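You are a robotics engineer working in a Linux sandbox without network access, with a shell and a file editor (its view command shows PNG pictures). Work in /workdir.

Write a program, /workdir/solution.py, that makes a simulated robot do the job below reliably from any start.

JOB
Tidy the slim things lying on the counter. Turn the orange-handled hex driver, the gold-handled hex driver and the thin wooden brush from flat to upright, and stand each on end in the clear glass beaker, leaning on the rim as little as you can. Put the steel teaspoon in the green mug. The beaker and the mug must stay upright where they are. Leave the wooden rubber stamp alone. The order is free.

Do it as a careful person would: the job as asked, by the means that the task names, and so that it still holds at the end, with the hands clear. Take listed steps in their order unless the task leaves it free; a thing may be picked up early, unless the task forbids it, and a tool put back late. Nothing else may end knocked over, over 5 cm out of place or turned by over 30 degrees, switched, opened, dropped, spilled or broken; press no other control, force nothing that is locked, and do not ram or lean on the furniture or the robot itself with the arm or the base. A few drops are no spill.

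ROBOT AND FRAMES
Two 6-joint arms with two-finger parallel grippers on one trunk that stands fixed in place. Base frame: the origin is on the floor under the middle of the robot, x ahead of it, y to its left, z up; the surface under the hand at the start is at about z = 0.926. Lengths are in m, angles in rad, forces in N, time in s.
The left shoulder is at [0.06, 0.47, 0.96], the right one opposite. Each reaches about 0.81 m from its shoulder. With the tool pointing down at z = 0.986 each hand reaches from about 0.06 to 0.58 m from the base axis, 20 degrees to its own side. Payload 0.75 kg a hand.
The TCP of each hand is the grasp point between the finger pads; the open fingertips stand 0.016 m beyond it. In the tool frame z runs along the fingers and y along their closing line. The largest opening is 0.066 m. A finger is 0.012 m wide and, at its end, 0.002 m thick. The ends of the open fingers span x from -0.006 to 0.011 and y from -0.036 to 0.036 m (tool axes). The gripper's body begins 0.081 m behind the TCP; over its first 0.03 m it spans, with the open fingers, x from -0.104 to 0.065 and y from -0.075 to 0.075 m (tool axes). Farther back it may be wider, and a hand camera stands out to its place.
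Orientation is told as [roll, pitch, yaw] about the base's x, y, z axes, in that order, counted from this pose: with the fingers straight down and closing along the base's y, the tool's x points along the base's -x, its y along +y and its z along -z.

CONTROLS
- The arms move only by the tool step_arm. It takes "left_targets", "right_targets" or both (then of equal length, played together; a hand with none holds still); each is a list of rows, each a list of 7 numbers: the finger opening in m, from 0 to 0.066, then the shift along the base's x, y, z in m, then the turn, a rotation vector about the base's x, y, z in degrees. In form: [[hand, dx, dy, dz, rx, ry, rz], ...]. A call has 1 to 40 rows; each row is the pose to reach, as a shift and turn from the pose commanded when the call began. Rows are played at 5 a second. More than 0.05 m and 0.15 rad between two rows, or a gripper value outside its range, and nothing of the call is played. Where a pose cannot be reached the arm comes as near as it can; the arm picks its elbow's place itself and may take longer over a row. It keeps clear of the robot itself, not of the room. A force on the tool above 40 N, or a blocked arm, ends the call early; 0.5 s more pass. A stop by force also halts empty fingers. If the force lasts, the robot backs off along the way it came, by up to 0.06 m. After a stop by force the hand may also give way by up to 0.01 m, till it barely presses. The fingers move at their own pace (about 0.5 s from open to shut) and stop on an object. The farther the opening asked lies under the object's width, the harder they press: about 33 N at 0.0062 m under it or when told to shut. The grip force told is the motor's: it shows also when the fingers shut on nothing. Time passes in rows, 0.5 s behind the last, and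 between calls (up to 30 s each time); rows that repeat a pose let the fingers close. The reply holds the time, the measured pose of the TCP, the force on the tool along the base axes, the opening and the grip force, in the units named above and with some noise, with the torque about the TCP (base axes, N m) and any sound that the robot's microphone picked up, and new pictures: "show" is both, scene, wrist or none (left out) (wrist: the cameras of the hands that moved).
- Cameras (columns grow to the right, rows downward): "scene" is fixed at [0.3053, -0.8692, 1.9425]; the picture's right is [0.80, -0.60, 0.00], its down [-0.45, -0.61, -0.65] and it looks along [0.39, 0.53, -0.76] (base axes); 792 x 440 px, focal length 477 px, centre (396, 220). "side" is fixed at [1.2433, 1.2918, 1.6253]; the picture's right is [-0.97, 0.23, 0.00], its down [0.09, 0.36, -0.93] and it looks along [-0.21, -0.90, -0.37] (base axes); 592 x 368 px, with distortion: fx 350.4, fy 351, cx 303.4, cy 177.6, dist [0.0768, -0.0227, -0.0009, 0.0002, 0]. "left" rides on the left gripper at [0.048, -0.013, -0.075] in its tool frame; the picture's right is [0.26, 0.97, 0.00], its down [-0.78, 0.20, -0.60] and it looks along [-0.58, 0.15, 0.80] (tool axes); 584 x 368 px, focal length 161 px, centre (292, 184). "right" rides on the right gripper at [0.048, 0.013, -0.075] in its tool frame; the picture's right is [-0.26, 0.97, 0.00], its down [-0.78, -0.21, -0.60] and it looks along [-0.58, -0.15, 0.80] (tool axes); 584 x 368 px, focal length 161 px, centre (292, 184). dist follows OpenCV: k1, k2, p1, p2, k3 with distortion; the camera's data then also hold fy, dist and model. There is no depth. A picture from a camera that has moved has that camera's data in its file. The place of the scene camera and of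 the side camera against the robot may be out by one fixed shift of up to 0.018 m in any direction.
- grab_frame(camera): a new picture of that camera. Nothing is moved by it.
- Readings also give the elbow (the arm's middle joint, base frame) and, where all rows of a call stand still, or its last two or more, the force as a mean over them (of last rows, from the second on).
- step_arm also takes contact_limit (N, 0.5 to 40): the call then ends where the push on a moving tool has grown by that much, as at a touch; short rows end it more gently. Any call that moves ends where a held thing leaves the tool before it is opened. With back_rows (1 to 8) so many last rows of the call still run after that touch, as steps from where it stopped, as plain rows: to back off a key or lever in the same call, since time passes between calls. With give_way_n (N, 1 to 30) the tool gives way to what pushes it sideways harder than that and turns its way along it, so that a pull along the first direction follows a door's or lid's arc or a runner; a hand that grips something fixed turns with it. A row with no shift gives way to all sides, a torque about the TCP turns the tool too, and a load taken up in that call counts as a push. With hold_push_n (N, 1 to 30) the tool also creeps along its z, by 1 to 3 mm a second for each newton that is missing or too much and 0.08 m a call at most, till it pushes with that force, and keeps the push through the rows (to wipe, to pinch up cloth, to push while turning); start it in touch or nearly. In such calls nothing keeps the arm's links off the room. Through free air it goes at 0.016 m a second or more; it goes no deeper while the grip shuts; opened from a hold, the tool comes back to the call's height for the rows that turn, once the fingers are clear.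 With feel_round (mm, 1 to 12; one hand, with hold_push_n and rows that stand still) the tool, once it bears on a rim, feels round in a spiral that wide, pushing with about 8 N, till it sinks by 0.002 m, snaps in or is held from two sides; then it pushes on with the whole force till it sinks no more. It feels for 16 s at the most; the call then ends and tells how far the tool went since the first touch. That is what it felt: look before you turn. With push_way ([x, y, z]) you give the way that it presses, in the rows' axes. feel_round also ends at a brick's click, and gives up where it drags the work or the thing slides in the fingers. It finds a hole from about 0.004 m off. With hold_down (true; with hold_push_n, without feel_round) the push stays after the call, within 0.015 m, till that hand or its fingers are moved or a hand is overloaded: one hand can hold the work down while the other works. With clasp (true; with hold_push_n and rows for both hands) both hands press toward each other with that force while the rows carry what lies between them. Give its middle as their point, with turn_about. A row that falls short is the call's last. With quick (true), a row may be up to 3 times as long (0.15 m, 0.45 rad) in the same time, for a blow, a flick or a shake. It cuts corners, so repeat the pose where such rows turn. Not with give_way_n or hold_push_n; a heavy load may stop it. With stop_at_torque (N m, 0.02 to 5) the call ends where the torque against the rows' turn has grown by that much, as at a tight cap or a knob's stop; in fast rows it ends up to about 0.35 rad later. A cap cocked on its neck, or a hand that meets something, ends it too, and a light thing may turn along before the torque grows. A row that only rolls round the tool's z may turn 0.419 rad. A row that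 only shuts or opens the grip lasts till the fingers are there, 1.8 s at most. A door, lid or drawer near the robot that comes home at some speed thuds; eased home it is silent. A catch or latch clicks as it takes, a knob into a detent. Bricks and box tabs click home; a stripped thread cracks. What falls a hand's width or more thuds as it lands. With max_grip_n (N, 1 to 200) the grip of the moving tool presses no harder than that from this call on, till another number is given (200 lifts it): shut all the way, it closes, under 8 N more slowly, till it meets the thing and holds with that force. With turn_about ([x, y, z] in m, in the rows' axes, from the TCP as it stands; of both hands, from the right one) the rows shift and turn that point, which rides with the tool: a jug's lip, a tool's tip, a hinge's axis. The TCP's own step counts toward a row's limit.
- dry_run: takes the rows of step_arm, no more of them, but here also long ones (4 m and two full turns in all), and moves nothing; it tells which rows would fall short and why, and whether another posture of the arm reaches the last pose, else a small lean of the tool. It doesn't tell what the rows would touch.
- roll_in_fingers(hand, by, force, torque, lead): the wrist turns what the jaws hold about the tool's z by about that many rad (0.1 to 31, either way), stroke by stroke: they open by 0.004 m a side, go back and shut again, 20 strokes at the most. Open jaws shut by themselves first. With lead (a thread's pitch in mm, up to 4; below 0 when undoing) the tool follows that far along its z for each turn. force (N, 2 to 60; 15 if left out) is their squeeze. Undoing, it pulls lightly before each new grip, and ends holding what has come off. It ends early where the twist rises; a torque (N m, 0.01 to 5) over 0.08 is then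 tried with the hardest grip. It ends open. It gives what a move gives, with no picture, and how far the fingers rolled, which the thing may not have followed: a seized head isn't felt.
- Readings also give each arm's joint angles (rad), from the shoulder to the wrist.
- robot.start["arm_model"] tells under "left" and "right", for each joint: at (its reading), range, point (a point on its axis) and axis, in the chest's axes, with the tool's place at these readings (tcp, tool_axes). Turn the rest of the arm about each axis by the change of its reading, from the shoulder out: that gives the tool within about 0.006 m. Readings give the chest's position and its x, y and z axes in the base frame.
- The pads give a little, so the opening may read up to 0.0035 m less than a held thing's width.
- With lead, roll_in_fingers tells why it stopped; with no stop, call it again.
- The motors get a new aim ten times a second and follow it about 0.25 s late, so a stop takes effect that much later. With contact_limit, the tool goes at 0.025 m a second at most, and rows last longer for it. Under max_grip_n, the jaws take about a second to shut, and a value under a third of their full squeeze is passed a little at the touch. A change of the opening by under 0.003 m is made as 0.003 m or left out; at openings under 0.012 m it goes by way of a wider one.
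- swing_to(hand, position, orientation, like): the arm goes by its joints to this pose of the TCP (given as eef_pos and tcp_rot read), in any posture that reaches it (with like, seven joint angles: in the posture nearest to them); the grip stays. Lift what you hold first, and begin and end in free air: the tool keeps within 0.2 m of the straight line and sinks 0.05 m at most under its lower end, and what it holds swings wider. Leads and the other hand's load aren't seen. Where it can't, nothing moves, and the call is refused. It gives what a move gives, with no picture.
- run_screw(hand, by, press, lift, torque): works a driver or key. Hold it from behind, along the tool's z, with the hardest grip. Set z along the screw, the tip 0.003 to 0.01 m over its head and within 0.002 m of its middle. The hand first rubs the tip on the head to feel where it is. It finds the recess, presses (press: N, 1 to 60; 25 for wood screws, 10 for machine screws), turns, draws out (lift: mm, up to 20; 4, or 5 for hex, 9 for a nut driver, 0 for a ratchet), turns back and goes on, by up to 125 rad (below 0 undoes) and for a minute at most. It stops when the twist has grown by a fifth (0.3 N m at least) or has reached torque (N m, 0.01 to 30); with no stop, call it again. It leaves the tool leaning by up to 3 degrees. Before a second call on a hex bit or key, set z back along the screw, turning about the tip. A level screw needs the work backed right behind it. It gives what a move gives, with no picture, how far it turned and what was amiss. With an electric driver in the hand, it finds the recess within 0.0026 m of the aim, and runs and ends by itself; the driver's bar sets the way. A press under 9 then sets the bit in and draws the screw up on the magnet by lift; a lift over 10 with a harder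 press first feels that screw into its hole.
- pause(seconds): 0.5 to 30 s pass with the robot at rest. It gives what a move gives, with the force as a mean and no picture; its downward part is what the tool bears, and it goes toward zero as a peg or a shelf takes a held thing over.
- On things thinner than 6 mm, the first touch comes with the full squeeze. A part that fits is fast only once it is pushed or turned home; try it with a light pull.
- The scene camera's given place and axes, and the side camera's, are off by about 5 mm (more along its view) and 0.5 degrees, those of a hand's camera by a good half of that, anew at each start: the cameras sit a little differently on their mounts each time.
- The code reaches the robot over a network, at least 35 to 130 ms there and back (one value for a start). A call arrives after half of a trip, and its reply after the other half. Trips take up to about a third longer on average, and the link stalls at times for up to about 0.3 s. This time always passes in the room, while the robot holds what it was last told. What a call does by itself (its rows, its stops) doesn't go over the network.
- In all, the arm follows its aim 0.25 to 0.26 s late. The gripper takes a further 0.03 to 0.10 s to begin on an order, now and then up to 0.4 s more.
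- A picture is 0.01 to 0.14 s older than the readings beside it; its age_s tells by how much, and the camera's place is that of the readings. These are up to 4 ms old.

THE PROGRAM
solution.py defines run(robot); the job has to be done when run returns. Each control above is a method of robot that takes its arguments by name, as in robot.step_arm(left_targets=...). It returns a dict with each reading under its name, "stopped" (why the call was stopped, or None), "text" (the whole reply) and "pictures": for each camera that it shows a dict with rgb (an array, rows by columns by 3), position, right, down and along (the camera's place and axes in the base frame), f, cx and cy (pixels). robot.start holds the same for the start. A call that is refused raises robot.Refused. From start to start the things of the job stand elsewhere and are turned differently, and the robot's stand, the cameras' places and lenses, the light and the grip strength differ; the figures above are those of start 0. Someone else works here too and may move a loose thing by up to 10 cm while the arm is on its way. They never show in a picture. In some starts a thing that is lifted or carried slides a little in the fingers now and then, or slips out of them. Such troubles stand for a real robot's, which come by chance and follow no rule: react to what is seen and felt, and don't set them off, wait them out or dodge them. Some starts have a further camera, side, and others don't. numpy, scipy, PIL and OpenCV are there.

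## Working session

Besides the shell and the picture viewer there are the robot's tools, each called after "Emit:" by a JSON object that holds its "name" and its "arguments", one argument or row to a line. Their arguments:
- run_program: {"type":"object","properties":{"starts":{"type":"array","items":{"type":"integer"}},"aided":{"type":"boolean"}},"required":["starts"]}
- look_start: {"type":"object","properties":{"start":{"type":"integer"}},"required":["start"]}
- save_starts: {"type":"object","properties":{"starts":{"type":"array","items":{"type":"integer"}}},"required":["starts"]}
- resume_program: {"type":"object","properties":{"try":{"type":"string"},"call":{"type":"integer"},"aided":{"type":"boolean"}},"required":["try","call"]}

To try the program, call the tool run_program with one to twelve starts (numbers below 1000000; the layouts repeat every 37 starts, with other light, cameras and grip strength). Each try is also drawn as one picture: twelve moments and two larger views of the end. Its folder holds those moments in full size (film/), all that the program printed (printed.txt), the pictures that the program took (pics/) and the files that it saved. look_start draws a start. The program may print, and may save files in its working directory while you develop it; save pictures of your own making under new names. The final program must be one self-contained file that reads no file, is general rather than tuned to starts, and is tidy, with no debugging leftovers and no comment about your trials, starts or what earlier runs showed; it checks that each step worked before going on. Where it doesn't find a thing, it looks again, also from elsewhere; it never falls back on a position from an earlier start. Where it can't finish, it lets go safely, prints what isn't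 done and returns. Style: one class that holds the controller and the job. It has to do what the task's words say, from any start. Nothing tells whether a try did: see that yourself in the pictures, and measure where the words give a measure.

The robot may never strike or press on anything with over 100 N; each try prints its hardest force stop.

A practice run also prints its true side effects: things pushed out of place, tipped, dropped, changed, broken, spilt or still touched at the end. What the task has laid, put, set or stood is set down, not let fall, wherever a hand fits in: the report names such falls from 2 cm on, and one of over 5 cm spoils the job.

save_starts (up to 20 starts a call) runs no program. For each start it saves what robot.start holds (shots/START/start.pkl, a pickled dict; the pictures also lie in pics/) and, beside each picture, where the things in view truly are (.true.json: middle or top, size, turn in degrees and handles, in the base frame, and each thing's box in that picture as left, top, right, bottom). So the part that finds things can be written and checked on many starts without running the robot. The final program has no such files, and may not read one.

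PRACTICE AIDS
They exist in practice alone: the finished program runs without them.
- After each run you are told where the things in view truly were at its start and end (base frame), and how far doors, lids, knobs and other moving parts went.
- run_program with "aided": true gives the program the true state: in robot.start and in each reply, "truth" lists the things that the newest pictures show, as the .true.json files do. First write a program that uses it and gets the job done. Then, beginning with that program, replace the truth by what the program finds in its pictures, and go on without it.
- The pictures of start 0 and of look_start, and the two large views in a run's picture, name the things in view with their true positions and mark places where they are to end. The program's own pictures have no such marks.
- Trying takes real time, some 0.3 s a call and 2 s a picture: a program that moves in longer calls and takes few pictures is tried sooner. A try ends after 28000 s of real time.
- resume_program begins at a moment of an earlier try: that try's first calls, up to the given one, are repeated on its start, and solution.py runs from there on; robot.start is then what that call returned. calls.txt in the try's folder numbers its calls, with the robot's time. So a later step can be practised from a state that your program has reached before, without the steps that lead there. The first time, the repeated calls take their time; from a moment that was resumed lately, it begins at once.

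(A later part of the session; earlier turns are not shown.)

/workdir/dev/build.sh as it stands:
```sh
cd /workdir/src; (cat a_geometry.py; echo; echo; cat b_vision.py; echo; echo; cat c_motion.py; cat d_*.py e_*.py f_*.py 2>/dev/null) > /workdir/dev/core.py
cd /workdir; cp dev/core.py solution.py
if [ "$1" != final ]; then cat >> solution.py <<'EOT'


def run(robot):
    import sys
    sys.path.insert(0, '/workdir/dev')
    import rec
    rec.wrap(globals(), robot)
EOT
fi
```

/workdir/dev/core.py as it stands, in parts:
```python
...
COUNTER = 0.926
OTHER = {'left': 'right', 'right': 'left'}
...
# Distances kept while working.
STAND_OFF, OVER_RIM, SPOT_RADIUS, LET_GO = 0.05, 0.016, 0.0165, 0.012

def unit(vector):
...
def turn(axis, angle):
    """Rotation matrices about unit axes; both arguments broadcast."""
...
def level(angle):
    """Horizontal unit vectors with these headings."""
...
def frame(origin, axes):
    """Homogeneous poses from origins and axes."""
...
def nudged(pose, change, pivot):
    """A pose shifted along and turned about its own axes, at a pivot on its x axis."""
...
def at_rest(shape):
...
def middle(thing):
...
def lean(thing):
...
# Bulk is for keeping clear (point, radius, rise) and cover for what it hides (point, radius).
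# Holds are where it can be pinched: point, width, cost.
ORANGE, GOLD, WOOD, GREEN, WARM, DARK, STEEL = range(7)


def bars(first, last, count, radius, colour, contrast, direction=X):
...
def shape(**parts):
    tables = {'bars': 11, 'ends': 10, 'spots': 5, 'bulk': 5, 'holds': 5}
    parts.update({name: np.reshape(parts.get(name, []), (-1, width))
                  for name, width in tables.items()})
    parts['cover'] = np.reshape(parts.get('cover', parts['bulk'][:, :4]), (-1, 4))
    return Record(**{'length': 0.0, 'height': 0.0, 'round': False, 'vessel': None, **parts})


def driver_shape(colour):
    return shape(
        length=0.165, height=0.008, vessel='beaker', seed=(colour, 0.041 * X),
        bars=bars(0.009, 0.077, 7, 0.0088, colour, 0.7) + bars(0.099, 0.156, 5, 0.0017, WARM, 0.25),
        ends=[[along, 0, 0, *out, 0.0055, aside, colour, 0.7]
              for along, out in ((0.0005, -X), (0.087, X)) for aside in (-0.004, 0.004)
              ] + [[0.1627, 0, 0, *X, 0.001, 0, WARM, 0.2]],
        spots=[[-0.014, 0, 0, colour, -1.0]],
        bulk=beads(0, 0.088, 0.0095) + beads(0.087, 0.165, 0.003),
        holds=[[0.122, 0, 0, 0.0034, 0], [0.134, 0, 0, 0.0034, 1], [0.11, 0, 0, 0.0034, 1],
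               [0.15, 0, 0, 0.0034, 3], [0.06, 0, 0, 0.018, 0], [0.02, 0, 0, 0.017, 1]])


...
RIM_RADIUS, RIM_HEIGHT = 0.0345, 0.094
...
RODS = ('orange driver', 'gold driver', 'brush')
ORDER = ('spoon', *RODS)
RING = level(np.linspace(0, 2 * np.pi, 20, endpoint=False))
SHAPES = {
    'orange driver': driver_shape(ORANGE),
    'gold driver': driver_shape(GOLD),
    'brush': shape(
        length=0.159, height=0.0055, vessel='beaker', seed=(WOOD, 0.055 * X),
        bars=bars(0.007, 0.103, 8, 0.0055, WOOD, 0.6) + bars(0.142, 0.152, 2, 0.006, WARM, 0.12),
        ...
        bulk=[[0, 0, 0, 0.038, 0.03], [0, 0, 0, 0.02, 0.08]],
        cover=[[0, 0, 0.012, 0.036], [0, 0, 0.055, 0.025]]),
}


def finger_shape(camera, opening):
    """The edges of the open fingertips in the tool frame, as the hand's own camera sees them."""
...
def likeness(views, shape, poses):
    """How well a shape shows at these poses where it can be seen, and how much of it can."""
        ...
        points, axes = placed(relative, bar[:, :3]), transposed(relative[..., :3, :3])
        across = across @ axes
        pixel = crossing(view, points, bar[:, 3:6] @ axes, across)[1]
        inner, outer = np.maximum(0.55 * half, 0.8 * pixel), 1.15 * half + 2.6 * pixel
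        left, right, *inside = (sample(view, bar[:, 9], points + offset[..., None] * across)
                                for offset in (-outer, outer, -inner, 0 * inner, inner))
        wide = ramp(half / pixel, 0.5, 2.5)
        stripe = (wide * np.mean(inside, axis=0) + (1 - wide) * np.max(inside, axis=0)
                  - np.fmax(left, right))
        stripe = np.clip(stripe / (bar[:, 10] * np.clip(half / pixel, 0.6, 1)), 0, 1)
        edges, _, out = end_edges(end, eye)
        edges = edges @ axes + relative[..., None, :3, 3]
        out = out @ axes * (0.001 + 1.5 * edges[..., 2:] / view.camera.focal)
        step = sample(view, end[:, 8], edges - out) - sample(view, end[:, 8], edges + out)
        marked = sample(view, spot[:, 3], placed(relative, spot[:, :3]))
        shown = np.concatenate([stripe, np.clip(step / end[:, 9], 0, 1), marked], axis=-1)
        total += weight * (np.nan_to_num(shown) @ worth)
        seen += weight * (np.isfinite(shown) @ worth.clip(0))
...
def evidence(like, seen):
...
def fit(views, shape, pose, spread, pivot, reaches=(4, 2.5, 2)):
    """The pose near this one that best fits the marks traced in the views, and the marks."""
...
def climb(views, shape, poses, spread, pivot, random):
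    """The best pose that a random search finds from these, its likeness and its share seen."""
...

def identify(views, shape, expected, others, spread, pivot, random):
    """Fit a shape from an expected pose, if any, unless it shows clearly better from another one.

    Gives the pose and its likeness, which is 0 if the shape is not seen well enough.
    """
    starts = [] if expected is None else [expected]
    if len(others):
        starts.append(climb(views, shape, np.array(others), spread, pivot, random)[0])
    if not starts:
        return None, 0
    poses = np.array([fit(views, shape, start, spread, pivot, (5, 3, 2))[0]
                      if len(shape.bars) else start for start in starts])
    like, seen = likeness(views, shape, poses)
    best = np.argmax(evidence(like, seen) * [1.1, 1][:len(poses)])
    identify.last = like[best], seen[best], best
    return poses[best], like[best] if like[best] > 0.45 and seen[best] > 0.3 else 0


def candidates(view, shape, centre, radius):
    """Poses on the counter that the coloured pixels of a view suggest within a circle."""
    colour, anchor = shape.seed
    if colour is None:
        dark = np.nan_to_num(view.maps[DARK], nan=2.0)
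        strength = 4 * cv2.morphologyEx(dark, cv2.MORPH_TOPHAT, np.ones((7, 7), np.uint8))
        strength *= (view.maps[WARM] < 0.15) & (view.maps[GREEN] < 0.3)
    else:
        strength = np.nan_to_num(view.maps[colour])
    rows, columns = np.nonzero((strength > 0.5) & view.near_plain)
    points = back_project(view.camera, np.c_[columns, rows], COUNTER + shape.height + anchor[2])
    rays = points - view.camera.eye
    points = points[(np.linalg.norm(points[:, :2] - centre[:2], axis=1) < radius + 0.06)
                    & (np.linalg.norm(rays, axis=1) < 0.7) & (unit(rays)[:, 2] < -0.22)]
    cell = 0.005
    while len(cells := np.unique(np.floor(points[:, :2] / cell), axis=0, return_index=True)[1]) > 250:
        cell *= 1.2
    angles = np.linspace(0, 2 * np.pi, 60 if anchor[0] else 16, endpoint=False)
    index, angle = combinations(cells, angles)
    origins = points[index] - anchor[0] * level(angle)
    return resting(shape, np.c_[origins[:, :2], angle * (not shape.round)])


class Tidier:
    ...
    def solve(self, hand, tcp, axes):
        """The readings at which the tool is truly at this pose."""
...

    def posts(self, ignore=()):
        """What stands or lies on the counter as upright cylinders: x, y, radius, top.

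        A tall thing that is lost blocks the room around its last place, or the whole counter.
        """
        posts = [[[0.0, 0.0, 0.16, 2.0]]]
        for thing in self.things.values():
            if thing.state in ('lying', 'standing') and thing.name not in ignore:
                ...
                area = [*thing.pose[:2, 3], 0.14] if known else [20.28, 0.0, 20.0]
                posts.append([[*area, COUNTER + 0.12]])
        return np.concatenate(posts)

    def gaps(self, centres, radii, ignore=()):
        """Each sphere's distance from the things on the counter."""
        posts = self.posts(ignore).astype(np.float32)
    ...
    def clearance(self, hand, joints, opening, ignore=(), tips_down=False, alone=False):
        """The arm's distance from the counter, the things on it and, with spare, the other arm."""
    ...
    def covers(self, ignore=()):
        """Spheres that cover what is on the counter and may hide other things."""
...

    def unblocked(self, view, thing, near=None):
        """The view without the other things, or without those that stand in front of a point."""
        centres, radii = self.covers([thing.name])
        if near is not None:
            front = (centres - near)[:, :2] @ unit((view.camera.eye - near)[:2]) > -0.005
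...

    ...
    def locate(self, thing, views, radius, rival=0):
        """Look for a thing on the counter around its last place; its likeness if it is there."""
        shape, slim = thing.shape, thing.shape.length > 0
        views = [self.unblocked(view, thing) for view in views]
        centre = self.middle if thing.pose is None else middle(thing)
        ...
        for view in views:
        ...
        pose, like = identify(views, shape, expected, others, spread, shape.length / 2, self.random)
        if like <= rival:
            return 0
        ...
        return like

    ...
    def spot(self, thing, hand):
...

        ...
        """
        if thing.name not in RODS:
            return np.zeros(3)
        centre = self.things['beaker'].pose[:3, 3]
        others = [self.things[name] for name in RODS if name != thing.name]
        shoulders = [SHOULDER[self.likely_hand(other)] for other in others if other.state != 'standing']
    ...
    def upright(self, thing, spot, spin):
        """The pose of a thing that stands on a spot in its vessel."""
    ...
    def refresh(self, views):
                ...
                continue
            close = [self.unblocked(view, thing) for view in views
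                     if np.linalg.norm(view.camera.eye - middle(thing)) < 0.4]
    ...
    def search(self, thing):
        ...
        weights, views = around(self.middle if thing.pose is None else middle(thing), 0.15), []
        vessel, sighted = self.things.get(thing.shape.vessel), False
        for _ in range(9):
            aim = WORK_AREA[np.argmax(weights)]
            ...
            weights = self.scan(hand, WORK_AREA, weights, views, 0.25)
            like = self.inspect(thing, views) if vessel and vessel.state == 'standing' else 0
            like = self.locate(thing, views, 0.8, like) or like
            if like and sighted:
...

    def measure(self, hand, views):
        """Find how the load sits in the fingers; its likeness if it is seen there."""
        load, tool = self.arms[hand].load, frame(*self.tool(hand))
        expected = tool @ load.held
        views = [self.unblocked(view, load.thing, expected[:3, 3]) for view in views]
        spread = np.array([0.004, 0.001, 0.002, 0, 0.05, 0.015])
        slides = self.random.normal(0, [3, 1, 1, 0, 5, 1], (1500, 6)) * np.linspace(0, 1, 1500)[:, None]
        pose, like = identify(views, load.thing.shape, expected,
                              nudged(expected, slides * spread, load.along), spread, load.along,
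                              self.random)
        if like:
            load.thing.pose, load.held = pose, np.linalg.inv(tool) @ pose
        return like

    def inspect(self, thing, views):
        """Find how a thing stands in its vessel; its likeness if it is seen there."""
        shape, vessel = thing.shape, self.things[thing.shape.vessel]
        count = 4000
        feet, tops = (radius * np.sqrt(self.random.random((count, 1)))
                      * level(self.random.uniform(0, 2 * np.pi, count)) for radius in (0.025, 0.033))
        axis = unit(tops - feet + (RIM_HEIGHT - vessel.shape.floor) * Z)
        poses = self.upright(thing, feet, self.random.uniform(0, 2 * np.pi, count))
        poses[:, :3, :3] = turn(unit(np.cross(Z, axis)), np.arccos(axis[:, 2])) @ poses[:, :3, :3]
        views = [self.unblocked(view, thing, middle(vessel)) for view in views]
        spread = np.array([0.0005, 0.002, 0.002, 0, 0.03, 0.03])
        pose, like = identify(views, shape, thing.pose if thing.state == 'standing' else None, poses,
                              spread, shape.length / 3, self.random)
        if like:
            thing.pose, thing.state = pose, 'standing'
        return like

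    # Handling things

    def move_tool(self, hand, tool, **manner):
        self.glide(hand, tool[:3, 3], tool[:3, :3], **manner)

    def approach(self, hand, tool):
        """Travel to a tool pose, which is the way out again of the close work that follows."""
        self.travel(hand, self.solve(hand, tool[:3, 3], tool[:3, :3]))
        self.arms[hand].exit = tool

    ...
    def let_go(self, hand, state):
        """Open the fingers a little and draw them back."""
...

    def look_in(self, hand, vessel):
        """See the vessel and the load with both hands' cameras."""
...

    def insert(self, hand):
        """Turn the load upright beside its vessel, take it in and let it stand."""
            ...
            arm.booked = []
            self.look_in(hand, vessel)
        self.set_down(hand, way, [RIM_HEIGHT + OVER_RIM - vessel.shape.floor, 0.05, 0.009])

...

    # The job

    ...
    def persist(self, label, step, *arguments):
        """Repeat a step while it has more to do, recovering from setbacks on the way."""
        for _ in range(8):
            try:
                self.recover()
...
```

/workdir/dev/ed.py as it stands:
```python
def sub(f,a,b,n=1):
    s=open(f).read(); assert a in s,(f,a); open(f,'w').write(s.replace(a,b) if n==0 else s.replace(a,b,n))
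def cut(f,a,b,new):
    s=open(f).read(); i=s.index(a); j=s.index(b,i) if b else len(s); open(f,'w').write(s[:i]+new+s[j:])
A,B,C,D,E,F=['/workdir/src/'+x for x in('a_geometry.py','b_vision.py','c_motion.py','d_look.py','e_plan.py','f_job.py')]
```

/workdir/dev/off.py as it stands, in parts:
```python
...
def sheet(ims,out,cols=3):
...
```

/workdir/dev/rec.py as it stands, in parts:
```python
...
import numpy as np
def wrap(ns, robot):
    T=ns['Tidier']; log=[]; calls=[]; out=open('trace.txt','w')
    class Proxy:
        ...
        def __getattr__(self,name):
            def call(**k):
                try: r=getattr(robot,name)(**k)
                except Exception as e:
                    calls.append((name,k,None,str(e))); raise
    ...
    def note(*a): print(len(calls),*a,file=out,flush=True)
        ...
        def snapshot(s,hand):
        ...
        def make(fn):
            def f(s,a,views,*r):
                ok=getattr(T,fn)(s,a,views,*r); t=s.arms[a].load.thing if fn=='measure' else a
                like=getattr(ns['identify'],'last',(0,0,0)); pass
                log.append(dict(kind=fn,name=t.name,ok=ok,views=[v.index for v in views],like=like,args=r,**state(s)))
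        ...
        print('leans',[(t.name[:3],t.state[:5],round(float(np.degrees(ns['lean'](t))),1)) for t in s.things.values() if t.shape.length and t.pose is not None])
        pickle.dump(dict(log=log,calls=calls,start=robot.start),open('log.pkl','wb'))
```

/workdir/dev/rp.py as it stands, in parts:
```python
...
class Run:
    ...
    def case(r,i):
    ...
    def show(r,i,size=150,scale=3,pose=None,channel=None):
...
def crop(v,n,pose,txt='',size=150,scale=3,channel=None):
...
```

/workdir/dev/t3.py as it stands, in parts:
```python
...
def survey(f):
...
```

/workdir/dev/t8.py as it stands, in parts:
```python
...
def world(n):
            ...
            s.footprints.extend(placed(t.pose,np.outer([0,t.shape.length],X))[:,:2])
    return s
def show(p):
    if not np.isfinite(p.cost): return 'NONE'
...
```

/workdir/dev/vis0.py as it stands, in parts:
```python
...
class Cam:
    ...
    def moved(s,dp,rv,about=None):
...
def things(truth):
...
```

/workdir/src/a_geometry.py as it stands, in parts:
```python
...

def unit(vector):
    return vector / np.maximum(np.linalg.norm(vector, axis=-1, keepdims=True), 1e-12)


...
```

```bash
cd /workdir; cat runs/018_start6/trace.txt | cut -c1-150 | tail -n +151 | grep -v glide; grep -n "spoon" runs/018_start0/trace.txt | cut -c1-170 | head -50
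```

```text
277 #149 measure gold driver True [0.78 1.28 0.  ] tip in thing [123.4   1.   -7.4] pitch -2.3 yaw 0.2 foot [ -3.5  16.5 108.7] lean [ 0.2 -0.3]
281 #152 locate beaker True [0.64 0.68 0.  ] [ 0.5512 -0.0064  0.926 ] [1. 0. 0.]
281 #153 measure gold driver True [0.72 1.14 0.  ] tip in thing [123.    0.8  -7.4] pitch -1.6 yaw 1.1 foot [-4.9 13.8 52.8] lean [0.8 1.3]
285 #156 locate beaker True [0.53 1.28 0.  ] [ 0.551  -0.0063  0.926 ] [1. 0. 0.]
285 #157 measure gold driver True [0.75 0.95 0.  ] tip in thing [123.5   0.3  -8.7] pitch -1.3 yaw 1.1 foot [-3.8 17.4 10.1] lean [-0.   0.1]
289 #160 locate beaker True [0.62 1.28 0.  ] [ 0.551  -0.0063  0.926 ] [1. 0. 0.]
289 #161 measure gold driver True [0.77 0.98 0.  ] tip in thing [124.2   0.5  -8.5] pitch -1.4 yaw 1.3 foot [-3.  16.2  4.6] lean [0.  0.4]
290 grip left 0.0144 0.0144 tipz 128.2
293 #164 inspect orange driver True [0.66 1.03 0.  ] foot [16.5 -6.3  6. ] lean [1.5 1. ]
293 #165 inspect gold driver True [0.77 1.22 0.  ] foot [-2.8 16.   4.7] lean [1. 1.]
295 PRINT Not done: the spoon is lying, not in the mug.
295 PRINT Not done: the brush is lying, not in the beaker.
3:31 #8 locate spoon True [0.97 2.74 0.  ] [ 0.5217 -0.3679  0.933 ] [-0.701  0.713  0.   ]
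10:53 #23 locate spoon True [0.98 4.77 0.  ] [ 0.5214 -0.3658  0.933 ] [-0.716  0.698  0.   ]
11:53 plan spoon right 2.2 s98 p15 r0  
14:57 #25 locate spoon True [0.99 0.95 0.  ] [ 0.5215 -0.3662  0.933 ] [-0.714  0.7    0.   ]
16:60 #27 locate spoon True [0.95 0.79 0.  ] [ 0.5215 -0.3666  0.933 ] [-0.72   0.694  0.   ]
23:71 #31 measure spoon True [0.77 0.71 1.  ] tip in thing [ 1.073e+02 -1.000e-01 -5.500e+00] pitch 13.5 yaw 1.5 foot [ 23.2 -69.3  96.5] lean [-1.7  1.1]
26:75 #35 measure spoon True [0.71 1.2  1.  ] tip in thing [84.9  2.5 -5.8] pitch 12.7 yaw 0.2 foot [  2.    0.4 132.7] lean [0.8 1. ]
29:79 #39 measure spoon False [0.32 0.18 1.  ] tip in thing [84.9  2.5 -5.8] pitch 12.7 yaw 0.2 foot [  1.3   0.2 132.7] lean [0.8 1. ]
30:79 PRINT spoon: it is not to be seen in the fingers
36:90 #42 locate spoon True [0.89 0.95 1.  ] [ 0.4142 -0.2214  0.933 ] [ 0.708 -0.706  0.   ]
37:90 plan spoon right 2.1 s98 p15 r0  
40:94 #44 locate spoon True [0.82 0.87 0.  ] [ 0.4143 -0.221   0.933 ] [ 0.706 -0.708  0.   ]
42:97 #46 locate spoon True [0.77 0.87 0.  ] [ 0.4144 -0.2213  0.933 ] [ 0.708 -0.707  0.   ]
49:108 #50 measure spoon True [0.49 0.93 0.  ] tip in thing [97.2  0.1 -5.5] pitch 13.1 yaw -0.1 foot [ 18.3 -71.4 107.1] lean [-0.2  1.8]
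52:112 #54 measure spoon True [0.62 1.01 1.  ] tip in thing [96.4 -0.2 -5.7] pitch 13.2 yaw 1.2 foot [  0.9  -0.9 108.5] lean [-0.8 -0.1]
55:116 #58 measure spoon False [0.39 0.33 1.  ] tip in thing [96.4 -0.2 -5.7] pitch 13.2 yaw 1.2 foot [  1.1  -0.6 108.5] lean [-0.8 -0.1]
56:116 PRINT spoon: it is not to be seen in the fingers
62:127 #61 locate spoon True [0.76 0.79 0.  ] [ 0.4146 -0.2196  0.933 ] [ 0.694 -0.72   0.   ]
63:127 plan spoon right 2.1 s98 p15 r0  
66:131 #63 locate spoon True [0.81 0.87 0.  ] [ 0.4146 -0.2193  0.933 ] [ 0.696 -0.718  0.   ]
68:134 #65 locate spoon True [0.78 0.79 0.  ] [ 0.4143 -0.22    0.933 ] [ 0.701 -0.713  0.   ]
75:145 #69 measure spoon True [0.5  0.68 1.  ] tip in thing [99.4 -1.3 -7.5] pitch 14.4 yaw 1.6 foot [ 24.8 -69.4 106.1] lean [-2.1  0.2]
78:149 #73 measure spoon True [0.59 0.78 1.  ] tip in thing [96.3 -0.7 -7.7] pitch 12.4 yaw 3.0 foot [  3.5  -2.7 112.7] lean [-1.7  1.7]
81:153 #77 measure spoon False [0.37 0.21 0.  ] tip in thing [96.3 -0.7 -7.7] pitch 12.4 yaw 3.0 foot [  3.2  -2.3 112.7] lean [-1.7  1.7]
82:153 PRINT spoon: it is not to be seen in the fingers
88:170 #80 locate spoon True [0.81 0.82 1.  ] [ 0.4237 -0.2228  0.933 ] [ 0.654 -0.756  0.   ]
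89:170 plan spoon right 2.1 s98 p15 r0  
92:174 #82 locate spoon True [0.79 0.87 0.  ] [ 0.422  -0.2213  0.933 ] [ 0.662 -0.75   0.   ]
94:177 #84 locate spoon True [0.81 0.79 0.  ] [ 0.4214 -0.2218  0.933 ] [ 0.665 -0.747  0.   ]
101:188 #88 measure spoon True [0.56 0.95 0.  ] tip in thing [99.5 -0.2 -6. ] pitch 14.7 yaw -0.1 foot [ 19.2 -67.2 106.1] lean [-0.   0.2]
104:192 #92 measure spoon True [0.67 1.2  1.  ] tip in thing [87.2 -0.2 -5.7] pitch 16.3 yaw -1.6 foot [ -1.8   2.6 122.4] lean [ 1.5 -0.9]
107:196 #96 measure spoon True [0.49 0.46 1.  ] tip in thing [81.4 -0.4 -4.6] pitch 22.6 yaw 0.1 foot [ 0.5 10.7 66.2] lean [-0.2 -6.7]
110:200 #100 measure spoon False [0.28 0.38 1.  ] tip in thing [81.4 -0.4 -4.6] pitch 22.6 yaw 0.1 foot [-0.1 11.1 66.2] lean [-0.2 -6.7]
111:200 PRINT spoon: it is not to be seen in the fingers
117:211 #103 locate spoon True [0.85 0.95 1.  ] [ 0.4106 -0.21    0.933 ] [ 0.66  -0.751  0.   ]
118:211 plan spoon right 2.1 s98 p15 r0  
121:215 #105 locate spoon True [0.77 0.87 0.  ] [ 0.4101 -0.2102  0.933 ] [ 0.663 -0.749  0.   ]
123:218 #107 locate spoon True [0.79 0.79 0.  ] [ 0.4098 -0.2114  0.933 ] [ 0.672 -0.741  0.   ]
130:229 #111 measure spoon True [0.77 0.83 1.  ] tip in thing [106.3  -0.3  -6.9] pitch 11.8 yaw -0.2 foot [ 21.6 -78.  101. ] lean [-0.8  3.1]
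133:233 #115 measure spoon True [0.54 1.03 1.  ] tip in thing [85.3 -0.5 -6.2] pitch 13.7 yaw -1.5 foot [ -3.6   3.4 131.7] lean [ 1.9 -1.7]
136:237 #119 measure spoon False [0.33 0.37 1.  ] tip in thing [85.3 -0.5 -6.2] pitch 13.7 yaw -1.5 foot [ -3.5   3.6 131.7] lean [ 1.9 -1.7]
137:237 PRINT spoon: it is not to be seen in the fingers
143:248 #122 locate spoon True [0.78 0.66 0.  ] [ 0.4067 -0.2143  0.933 ] [ 0.707 -0.707  0.   ]
144:248 plan spoon right 2.1 s98 p15 r0  
147:252 #124 locate spoon True [0.74 0.87 0.  ] [ 0.408  -0.2131  0.933 ] [ 0.691 -0.723  0.   ]
149:255 #126 locate spoon True [0.86 0.79 1.  ] [ 0.4044 -0.21    0.933 ] [ 0.695 -0.719  0.   ]
156:266 #130 measure spoon True [0.76 0.86 0.  ] tip in thing [105.    0.4  -6.1] pitch 13.4 yaw -0.4 foot [ 19.5 -66.5 101.1] lean [-0.4  1.5]
159:270 #134 measure spoon True [0.77 0.95 1.  ] tip in thing [103.7  -1.3  -4.8] pitch 11.9 yaw 1.5 foot [ -0.7  -1.4 110.1] lean [-1.7  1.3]
162:274 #138 measure spoon False [0.4  0.38 0.  ] tip in thing [103.7  -1.3  -4.8] pitch 11.9 yaw 1.5 foot [ -0.8  -1.4 110.1] lean [-1.7  1.3]
163:274 PRINT spoon: it is not to be seen in the fingers
```

```bash
cd /workdir; tail -1 runs/018_start0/calls.txt; cp -r src src_018; cat > /tmp/e1.py <<'EOF'
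from ed import *
sub(B,"ORDER = ('spoon', *RODS)","ORDER = (*RODS, 'spoon')")
cut(B,"def identify(","def candidates(",'''def identify(views, shape, expected, suggest, spread, pivot, loyalty, random):
    """Fit a shape from an expected pose, if any, or from the poses that suggest() gives.

    Those have to do better by the factor loyalty. The likeness is 0 if it is not seen well enough.
    """
    def fitted(start, enough):
        pose = fit(views, shape, start, spread, pivot, (5, 3, 2))[0] if len(shape.bars) else start
        like, seen = likeness(views, shape, pose)
        identify.log.append((like, seen))
        return pose, like * (like > enough and seen > 0.3), evidence(like, seen)

    identify.log = []
    pose, like, support = (None, 0, 0) if expected is None else fitted(expected, 0.45)
    if like * loyalty < 1 and len(others := suggest()):
        start = climb(views, shape, others, spread, pivot, random)[0]
        other = fitted(start, 0.45 if expected is None else 0.55)
        if other[1] and other[2] > support * loyalty:
            return other[:2]
    return pose, like


''')
sub(B,"""                  - np.fmax(left, right))
""","""                  - np.where(bar[:, 9] == STEEL, np.maximum(left, right), np.fmax(left, right)))
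""")
sub(B,"return Record(**{'length': 0.0, 'height': 0.0, 'round': False, 'vessel': None, **parts})",
 "usual = {'length': 0.0, 'height': 0.0, 'round': False, 'vessel': None, 'loyalty': 1.4}\n    return Record(**{**usual, **parts})")
sub(B,"length=0.165, height=0.008, vessel='beaker', seed","length=0.165, height=0.008, vessel='beaker', loyalty=1.1, seed")
sub(B,"length=0.159, height=0.0055, vessel='beaker', seed","length=0.159, height=0.0055, vessel='beaker', loyalty=1.1, seed")
sub(B,"# Holds are where it can be pinched: point, width, cost.\n","# Holds are where it can be pinched: point, width, cost.\n# Loyalty is how much better it has to show elsewhere to be taken as moved.\n")
sub(B,"""        cover=[[0, 0, 0.012, 0.036], [0, 0, 0.055, 0.025]]),
}
""","""        cover=[[0, 0, 0.012, 0.036], [0, 0, 0.055, 0.025]]),
}
SPOON_HANDLE = shape(length=0.14, bars=SHAPES['spoon'].bars[-5:], ends=SHAPES['spoon'].ends[1:],
                     spots=SHAPES['spoon'].spots[1:])
""")
cut(D,"    def unblocked(","        if near is not None:",'''    def unblocked(self, view, ignore, near=None):
        """The view without the other things, or without those that stand in front of a point."""
        centres, radii = self.covers(ignore)
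''')
cut(D,"        views = [self.unblocked(view, thing) for view in views]","        if like <= rival:",'''        views = [self.unblocked(view, [thing.name]) for view in views]
        centre = self.middle if thing.pose is None else middle(thing)

        def suggest():
            best = []
            for view in views:
                poses = candidates(view, shape, centre, radius)
                if len(poses):
                    order = np.argsort(-evidence(*likeness([view], shape, poses)))
                    best.extend(poses[order[:400 // len(views)]])
            return np.array(best)

        spread = np.array([0.003, 0.003, 0, 0, 0, 0.04 if slim else 0.3 * (not shape.round)])
        pose, like = identify(views, shape, thing.pose if thing.state == at_rest(shape) else None,
                              suggest, spread, shape.length / 2, shape.loyalty, self.random)
''')
sub(F,"close = [self.unblocked(view, thing) for view in views","close = [self.unblocked(view, [thing.name]) for view in views")
sub(F,"""        vessel, sighted = self.things.get(thing.shape.vessel), False
""","""        maybe_inside, sighted = self.over_vessel(thing), False
""")
sub(F,"like = self.inspect(thing, views) if vessel and vessel.state == 'standing' else 0\n            like = self.locate(thing, views, 0.8, like) or like",
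      "like = self.inspect(thing, views) if maybe_inside else 0\n            like = self.locate(thing, views, 0.8, min(like, 0.7)) or like")
cut(F,"    def measure(","    # Handling things",'''    def measure(self, hand, views):
        """Find how the load sits in the fingers; its likeness if it is seen there."""
        load, tool = self.arms[hand].load, frame(*self.tool(hand))
        thing, expected = load.thing, tool @ load.held
        views = [self.unblocked(view, [thing.name], expected[:3, 3]) for view in views]
        spread = np.array([0.004, 0.001, 0.002, 0, 0.05, 0.015])

        def suggest():
            slides = self.random.normal(0, [3, 1, 1, 0, 5, 1], (1500, 6)) * spread
            return nudged(expected, slides * np.linspace(0, 1, 1500)[:, None], load.along)

        pose, like = identify(views, thing.shape, expected, suggest, spread, load.along,
                              thing.shape.loyalty, self.random)
        thing.pose = pose if like else expected
        load.held = np.linalg.inv(tool) @ thing.pose
        return like

    def inspect(self, thing, views):
        """Find how a thing stands in its vessel; its likeness if it is seen there."""
        shape = thing.shape if thing.name in RODS else SPOON_HANDLE
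        vessel = self.things[thing.shape.vessel]
        views = [self.unblocked(view, [thing.name, vessel.name], middle(vessel)) for view in views]

        def suggest(count=4000):
            feet, tops = (radius * np.sqrt(self.random.random((count, 1)))
                          * level(self.random.uniform(0, 2 * np.pi, count))
                          for radius in (0.025, 0.035))
            axis = unit(tops - feet + (RIM_HEIGHT - vessel.shape.floor) * Z)
            poses = self.upright(thing, feet, self.random.uniform(0, 2 * np.pi, count))
            tilts = turn(unit(np.cross(Z, axis)), np.arccos(axis[:, 2]))
            return frame(poses[:, :3, 3], tilts @ poses[:, :3, :3])

        spread = np.array([0.0005, 0.002, 0.002, 0, 0.03, 0.03])
        pose, like = identify(views, shape, thing.pose if thing.state == 'standing' else None,
                              suggest, spread, shape.length / 3, 1.4, self.random)
        if like:
            thing.pose, thing.state = pose, 'standing'
        return like

''')
cut(F,"    def look_in(","    def insert(",'''    def look_in(self, hand, entered=False):
        """See the load and its vessel with both hands' cameras.

        Once the load has entered it, what does not show is taken to be as it was.
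        So is the spoon, whose steel may mirror the counter.
        """
        thing = self.arms[hand].load.thing
        vessel = self.things[thing.shape.vessel]
        views = [self.snapshot(OTHER[hand]), self.snapshot(hand)]
        radius = 0 if entered else 0.12
        if not (any(self.locate(vessel, some, radius) for some in (views, views[:1])) or entered):
            vessel.state = 'lost'
            raise RuntimeError(f'the {vessel.name} is not where it was')
        if not (self.measure(hand, views) or entered or thing.name not in RODS):
            raise RuntimeError('it is not to be seen in the fingers')

''')
cut(F,"            self.look_in(hand, vessel)\n        self.set_down","    # The job",'''            self.look_in(hand)
        arm.exit = self.line_up(hand, way, RIM_HEIGHT + OVER_RIM - vessel.shape.floor)
        self.set_down(hand, way)

    def lower(self, hand, way, height):
        """Move the load to where it is upright at a height over its spot; the tool's pose there."""
        load = self.arms[hand].load
        tool = self.upright(load.thing, way.spot + height * Z, way.spin) @ np.linalg.inv(load.held)
        if self.clearance(hand, self.solve(hand, tool[:3, 3], tool[:3, :3]), load.width) < -0.004:
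            raise RuntimeError('it has slid too far in the fingers')
        self.move_tool(hand, tool, step=0.006, settle=height > 0)
        return tool

    def misplacement(self, thing, way, height):
        """How far a thing is from upright at a height over its spot, as a share of the tolerance."""
        miss = thing.pose[:3, 3] - self.upright(thing, way.spot + height * Z, way.spin)[:3, 3]
        worst = max(np.linalg.norm(miss[:2]) / 0.0027, miss[2] / 0.006, lean(thing) / 0.028)
        return worst if thing.name in RODS else worst / 2.5

    def line_up(self, hand, way, height):
        """Bring the load upright over its spot at a height, by sight; the tool's pose there."""
        for tolerance in (1, 1.2, 1.5, 2):
            tool = self.lower(hand, way, height)
            self.look_in(hand, entered=height < RIM_HEIGHT / 1.5)
            if self.misplacement(self.arms[hand].load.thing, way, height) < tolerance:
                return tool
        raise RuntimeError('it cannot be lined up')

    def set_down(self, hand, way):
        """Lower the load to the floor of its vessel, let go and see how everything in it stands."""
        thing = self.arms[hand].load.thing
        if thing.name in RODS:
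            self.line_up(hand, way, 0.055)
            for tolerance in (1.4, 1.8, np.inf):
                self.line_up(hand, way, 0.014)
                self.lower(hand, way, -PRESS)
                self.look_in(hand, entered=True)
                if self.misplacement(thing, way, -0.001) < tolerance:
                    break
        else:
            self.lower(hand, way, -PRESS)
        self.let_go(hand, 'standing')
        views = [self.snapshot(OTHER[hand]), self.snapshot(hand)]
        for other in self.things.values():
            if other.state == 'standing' and other.shape.vessel == thing.shape.vessel:
                if not self.inspect(other, views) and other is thing:
                    thing.state = 'lost'

''')
sub(A,"STAND_OFF, OVER_RIM, SPOT_RADIUS, LET_GO = 0.05, 0.016, 0.0165, 0.012","STAND_OFF, OVER_RIM, SPOT_RADIUS, LET_GO, PRESS = 0.05, 0.016, 0.0165, 0.012, 0.003")
sub(C,'''    def posts(self, ignore=()):''','''    def over_vessel(self, thing):
        """Whether a slim thing was last known in or over its vessel."""
        vessel = self.things.get(thing.shape.vessel)
        return (vessel is not None and vessel.state == 'standing' and thing.pose is not None
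                and np.linalg.norm((thing.pose - vessel.pose)[:2, 3]) < 0.05)

    def posts(self, ignore=()):''')
sub(C,'''                posts.append([[*area, COUNTER + 0.12]])
''','''                posts.append([[*area, COUNTER + 0.12]])
            elif thing.state in ('lost', 'missing') and self.over_vessel(thing):
                posts.append([[*self.things[thing.shape.vessel].pose[:2, 3], 0.065,
                               COUNTER + thing.shape.length + 0.005]])
''')
sub(C,"        A tall thing that is lost blocks the room around its last place, or the whole counter.\n","        A lost thing that may stand tall blocks the room around its last place, if it has one.\n")
sub(F,"        for _ in range(8):\n            try:","        for _ in range(6):\n            try:")
EOF
PYTHONPATH=dev python /tmp/e1.py && sh dev/build.sh
python - <<'EOF'
import re
s=open('/workdir/dev/rec.py').read()
s=s.replace("log=[]; calls=[];","log=[]; calls=[]; clock={}; t00=time.time();")
s=s.replace("""                try: r=getattr(robot,name)(**k)
""","""                if len(calls)>=CAP: raise KeyError('cap')
                t0=time.time()
                try: r=getattr(robot,name)(**k); c=clock.setdefault(name,[0,0.]); c[0]+=1; c[1]+=time.time()-t0
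""")
s=s.replace("def wrap(ns, robot):","CAP=430\ndef wrap(ns, robot):")
s=s.replace("like=getattr(ns['identify'],'last',(0,0,0)); pass","like=np.ravel(getattr(ns['identify'],'log',[]))")
s=s.replace("        pickle.dump(","        import resource; note('clock',{k:(v[0],round(v[1])) for k,v in clock.items()},'wall',round(time.time()-t00),'cpu',round(time.process_time()),'sim',s.reply['time'],'rss',resource.getrusage(0).ru_maxrss>>10,'began',time.strftime('%X',time.localtime(t00)))\n        pickle.dump(")
open('/workdir/dev/rec.py','w').write(s)
s=open('/workdir/dev/t8.py').read()
s=s.replace("    return s\n","    for t in s.things.values():\n        if t.pose is None: t.state='missing'\n    return s\n",1)
open('/workdir/dev/t8.py','w').write(s)
EOF
cat > dev/t12.py <<'EOF'
"replay the vision calls of a run with the current code"
from rp import *
import resource
r=Run(sys.argv[1]); pat=sys.argv[2] if len(sys.argv)>2 else ''; top=int(sys.argv[3]) if len(sys.argv)>3 else 9999
for i,e in enumerate(r.log[:top]):
    if e['kind'] in('locate','measure','inspect') and pat in e['kind']+' '+e['name'] and len(e['views'])<6:
        s,V=r.case(i); t=s.things[e['name']]; t0=time.time()
        if e['kind']=='locate': ok=s.locate(t,V,*e['args'])
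        elif e['kind']=='inspect': ok=s.inspect(t,V)
        else: ok=s.measure([h for h,a in s.arms.items() if a.load][0],V)
        old=e['things'][e['name']][1]
        print(i,e['kind'],e['name'],bool(e['ok']),np.round(e['like'],2),'->',bool(ok),np.round(identify.log,2).ravel(),((t.pose-old)[:3,3]*1e3).round(1),'%.1fs'%(time.time()-t0))
EOF
cd dev; OMP_NUM_THREADS=1 python t12.py 018_start6 spoon; OMP_NUM_THREADS=1 python t12.py 018_start0 spoon 140;  OMP_NUM_THREADS=1 python t12.py 018_start0 inspect
```

```text
1275 1975.0 s step_arm
25 locate spoon True [0.93 0.92 1.  ] -> True [0.84 0.62] [ 0.6 -1.2  0. ] 0.0s
27 locate spoon True [0.86 0.75 1.  ] -> True [0.76 0.59] [-0.2  0.5  0. ] 0.0s
30 locate spoon True [0.83 1.   1.  ] -> True [0.63 0.54 0.84 0.54] [-66.8 -86.8   0. ] 0.1s
25 locate spoon True [0.99 0.95 0.  ] -> True [0.89 0.62] [0. 0. 0.] 0.0s
27 locate spoon True [0.95 0.79 0.  ] -> True [0.95 0.79] [0. 0. 0.] 0.0s
31 measure spoon True [0.77 0.71 1.  ] -> True [0.63 0.76 0.73 0.71] [-2.4  1.8 10.9] 0.1s
35 measure spoon True [0.71 1.2  1.  ] -> True [0.56 0.7  0.74 0.95] [-4.3  3.  -1. ] 0.1s
39 measure spoon False [0.32 0.18 1.  ] -> False [-0.04  0.18  0.18  0.04] [ -0.6   0.  -73.5] 0.1s
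42 locate spoon True [0.89 0.95 1.  ] -> True [0.75 0.57] [ 6.8 -8.5  0. ] 0.0s
44 locate spoon True [0.82 0.87 0.  ] -> True [0.82 0.87] [0. 0. 0.] 0.0s
46 locate spoon True [0.77 0.87 0.  ] -> True [0.79 0.79] [0. 0. 0.] 0.0s
50 measure spoon True [0.49 0.93 0.  ] -> True [0.56 0.79 0.6  0.82] [0. 0. 0.] 0.1s
54 measure spoon True [0.62 1.01 1.  ] -> True [0.46 0.77 0.56 0.68] [-2.2  0.5 -0.8] 0.1s
58 measure spoon False [0.39 0.33 1.  ] -> False [0.17 0.27 0.44 0.33] [ -0.9   0.5 -50. ] 0.1s
61 locate spoon True [0.76 0.79 0.  ] -> True [0.67 0.62 0.67 0.62] [0. 0. 0.] 0.1s
63 locate spoon True [0.81 0.87 0.  ] -> True [0.77 0.79] [0. 0. 0.] 0.0s
65 locate spoon True [0.78 0.79 0.  ] -> True [0.78 0.79] [0. 0. 0.] 0.0s
69 measure spoon True [0.5  0.68 1.  ] -> True [0.45 0.68 0.47 0.68] [-2.4  1.7  1.9] 0.1s
73 measure spoon True [0.59 0.78 1.  ] -> True [0.44 0.67 0.61 0.72] [ 0.1 -1.3  0.1] 0.1s
77 measure spoon False [0.37 0.21 0.  ] -> False [0.28 0.16 0.25 0.16] [ -2.9   2.2 -52.7] 0.1s
80 locate spoon True [0.81 0.82 1.  ] -> True [0.56 0.62 0.68 0.57] [-7.6  8.5  0. ] 0.1s
82 locate spoon True [0.79 0.87 0.  ] -> True [0.79 0.87] [0. 0. 0.] 0.0s
84 locate spoon True [0.81 0.79 0.  ] -> True [0.81 0.79] [0. 0. 0.] 0.0s
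88 measure spoon True [0.56 0.95 0.  ] -> True [0.56 0.95 0.57 0.85] [0. 0. 0.] 0.1s
92 measure spoon True [0.67 1.2  1.  ] -> True [0.58 0.7  0.69 1.03] [  3.1  -3.8 -15.8] 0.1s
96 measure spoon True [0.49 0.46 1.  ] -> False [0.3  0.46 0.44 0.3 ] [  0.6 -10.3  -5.8] 0.1s
100 measure spoon False [0.28 0.38 1.  ] -> False [0.18 0.3  0.11 0.3 ] [ -2.2 -10.6  -7.9] 0.1s
103 locate spoon True [0.85 0.95 1.  ] -> True [0.7  0.62 0.74 0.7 ] [  9.3 -13.3   0. ] 0.1s
105 locate spoon True [0.77 0.87 0.  ] -> True [0.77 0.87] [0. 0. 0.] 0.0s
107 locate spoon True [0.79 0.79 0.  ] -> True [0.79 0.79] [0. 0. 0.] 0.0s
111 measure spoon True [0.77 0.83 1.  ] -> True [0.5  0.99 0.77 0.83] [ 0.7  0.1 -0.3] 0.1s
115 measure spoon True [0.54 1.03 1.  ] -> True [0.33 0.54 0.59 1.03] [ 3.2 -1.2  0.9] 0.1s
119 measure spoon False [0.33 0.37 1.  ] -> False [0.01 0.2  0.27 0.33] [  3.   -3.9 -73.9] 0.1s
122 locate spoon True [0.78 0.66 0.  ] -> True [0.73 0.57] [0. 0. 0.] 0.0s
124 locate spoon True [0.74 0.87 0.  ] -> True [0.74 0.87] [0. 0. 0.] 0.0s
126 locate spoon True [0.86 0.79 1.  ] -> True [0.75 0.79] [ 3.4 -3.2  0. ] 0.0s
130 measure spoon True [0.76 0.86 0.  ] -> True [0.76 0.86] [0. 0. 0.] 0.0s
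134 measure spoon True [0.77 0.95 1.  ] -> True [0.62 0.7  0.76 1.03] [-1.2  0.1 -6.1] 0.1s
138 measure spoon False [0.4  0.38 0.  ] -> True [0.4  0.38 0.61 0.41] [  3.9   1.6 -68.4] 0.1s
236 inspect orange driver True [0.77 1.49 0.  ] -> True [0.77 1.49] [0. 0. 0.] 0.0s
271 inspect orange driver True [0.74 1.09 0.  ] -> True [0.74 1.09] [0. 0. 0.] 0.0s
272 inspect gold driver True [0.87 1.52 0.  ] -> True [0.87 1.52] [0. 0. 0.] 0.0s
618 inspect orange driver True [0.48 0.54 1.  ] -> False [0.4  0.14 0.49 0.53] [39.8 -0.2 -0.5] 0.1s
619 inspect gold driver True [0.78 0.64 0.  ] -> True [0.78 0.64] [0. 0. 0.] 0.0s
620 inspect brush True [0.95 1.15 0.  ] -> True [0.95 1.15] [0. 0. 0.] 0.0s
649 inspect spoon False [0. 0. 0.] -> False [0. 0.] [0. 0. 0.] 0.0s
652 inspect spoon False [0. 0. 0.] -> False [0. 0.] [0. 0. 0.] 0.1s
```

```bash
cd /workdir/dev; cat > /tmp/v.py <<'EOF'
import sys; sys.path.insert(0,'/workdir/dev')
from rp import *
ims=[]
r=Run('018_start6')
s,V=r.case(30); p=s.things['spoon'].pose
ims+=r.show(30,200,2,pose=p)+r.show(30,200,2)+r.show(30,200,2,pose=p,channel=STEEL)+r.show(25,200,2)
r=Run('018_start0')
for i in (31,54,73,80,103): ims+=r.show(i,200,2)
sheet(ims,'/workdir/dev/a.png',4)
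EOF
OMP_NUM_THREADS=1 python /tmp/v.py
```

```text
(no output)
```

View /workdir/dev/a.png

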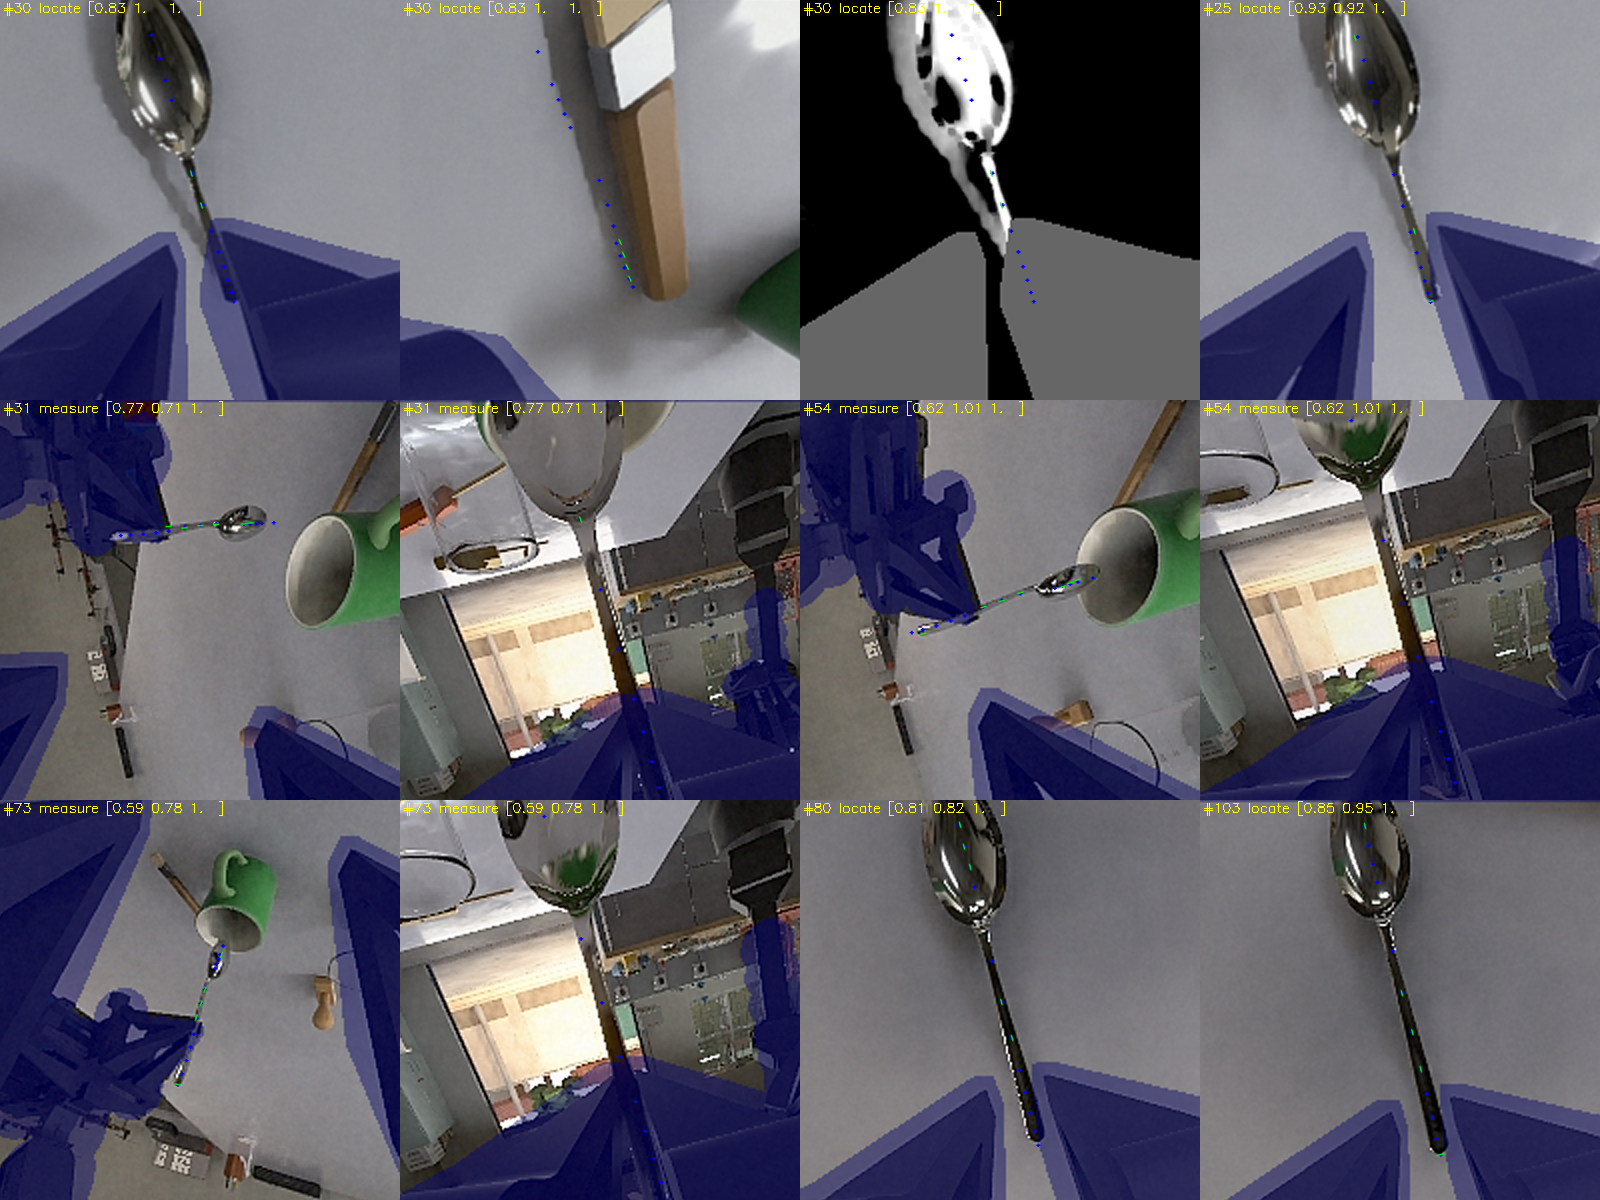

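```bash
cd /workdir; cat > /tmp/e2.py <<'EOF'
from ed import *
sub(D,"def unblocked(self, view, ignore, near=None):","def unblocked(self, view, ignore, near=None):")
sub(D,'''        centres, radii = self.covers(ignore)
        if near is not None:''','''        centres, radii = self.covers(ignore)
        if near is None:
            radii = radii + SHADOW * ('spoon' in ignore)
        else:''')
sub(D,'''"""The view without the other things, or without those that stand in front of a point."""''','''"""The view without the other things, or without those that stand in front of a point.

        Their shadows could pass for the spoon, so they are left out as well where it is sought.
        """''')
sub(A,"\n\ndef unit(","SHADOW = 0.007\n\n\ndef unit(")
sub(F,"""        if not (self.measure(hand, views) or entered or thing.name not in RODS):
""","""        if thing.name not in RODS:
            self.measure(hand, views[:1])
        elif not (self.measure(hand, views) or entered):
""")
sub(F,"        So is the spoon, whose steel may mirror the counter.","        So is the spoon, whose steel mirrors the counter and only shows against it.")
EOF
PYTHONPATH=dev python /tmp/e2.py; sed -n 48,54p src/a_geometry.py; sh dev/build.sh; cd dev; OMP_NUM_THREADS=1 python t12.py 018_start6 spoon; cd ..; OMP_NUM_THREADS=1 /usr/bin/time -v python dev/t3.py 2>&1 | egrep -v "^\s" | head -20; OMP_NUM_THREADS=1 python -c "
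import sys,resource; sys.path.insert(0,'dev'); sys.argv=['x','cal']
import t3
s,W,T=t3.survey('runs/012_start1/log.pkl')
for n in ('mug','beaker','spoon'): s.locate(s.things[n],W,0.8)
print(resource.getrusage(0).ru_maxrss>>10)"
```

```text
    [0, 0, -145, 42], [0, 0, -195, 42]]) / 1000
TIP_SPHERES = 6
SHUT, AJAR, OPEN, WIDE = 0.0, 0.013, 0.026, 0.066

# Distances kept while working.
STAND_OFF, OVER_RIM, SPOT_RADIUS, LET_GO, PRESS = 0.05, 0.016, 0.0165, 0.012, 0.003
SHADOW = 0.007
25 locate spoon True [0.93 0.92 1.  ] -> True [0.84 0.62] [ 0.6 -1.2  0. ] 0.0s
27 locate spoon True [0.86 0.75 1.  ] -> True [0.76 0.59] [-0.2  0.5  0. ] 0.0s
30 locate spoon True [0.83 1.   1.  ] -> True [0.63 0.54 0.84 0.54] [-66.8 -86.8   0. ] 0.1s
bash: line 136: /usr/bin/time: No such file or directory
324
```

```bash
cd /workdir/dev; cat > /tmp/v.py <<'EOF'
import sys; sys.path.insert(0,'/workdir/dev')
from rp import *
import core
r=Run('018_start6')
s,V=r.case(30); t=s.things['spoon']; t.shape.loyalty=1.0; s.locate(t,V,0.12); print(identify.log,t.pose[:3,3])
u=s.unblocked(V[0],['spoon'])
ims=[crop(u,'spoon',t.pose,'',300,2),crop(u,'spoon',t.pose,'',300,2,STEEL)]
sheet(ims,'/workdir/dev/a.png',2)
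EOF
OMP_NUM_THREADS=1 python /tmp/v.py
```

```text
[(0.6264542689784519, 0.5409836065573771), (0.8396786087583669, 0.5409836065573771)] [ 0.41013793 -0.28759068  0.933     ]
```

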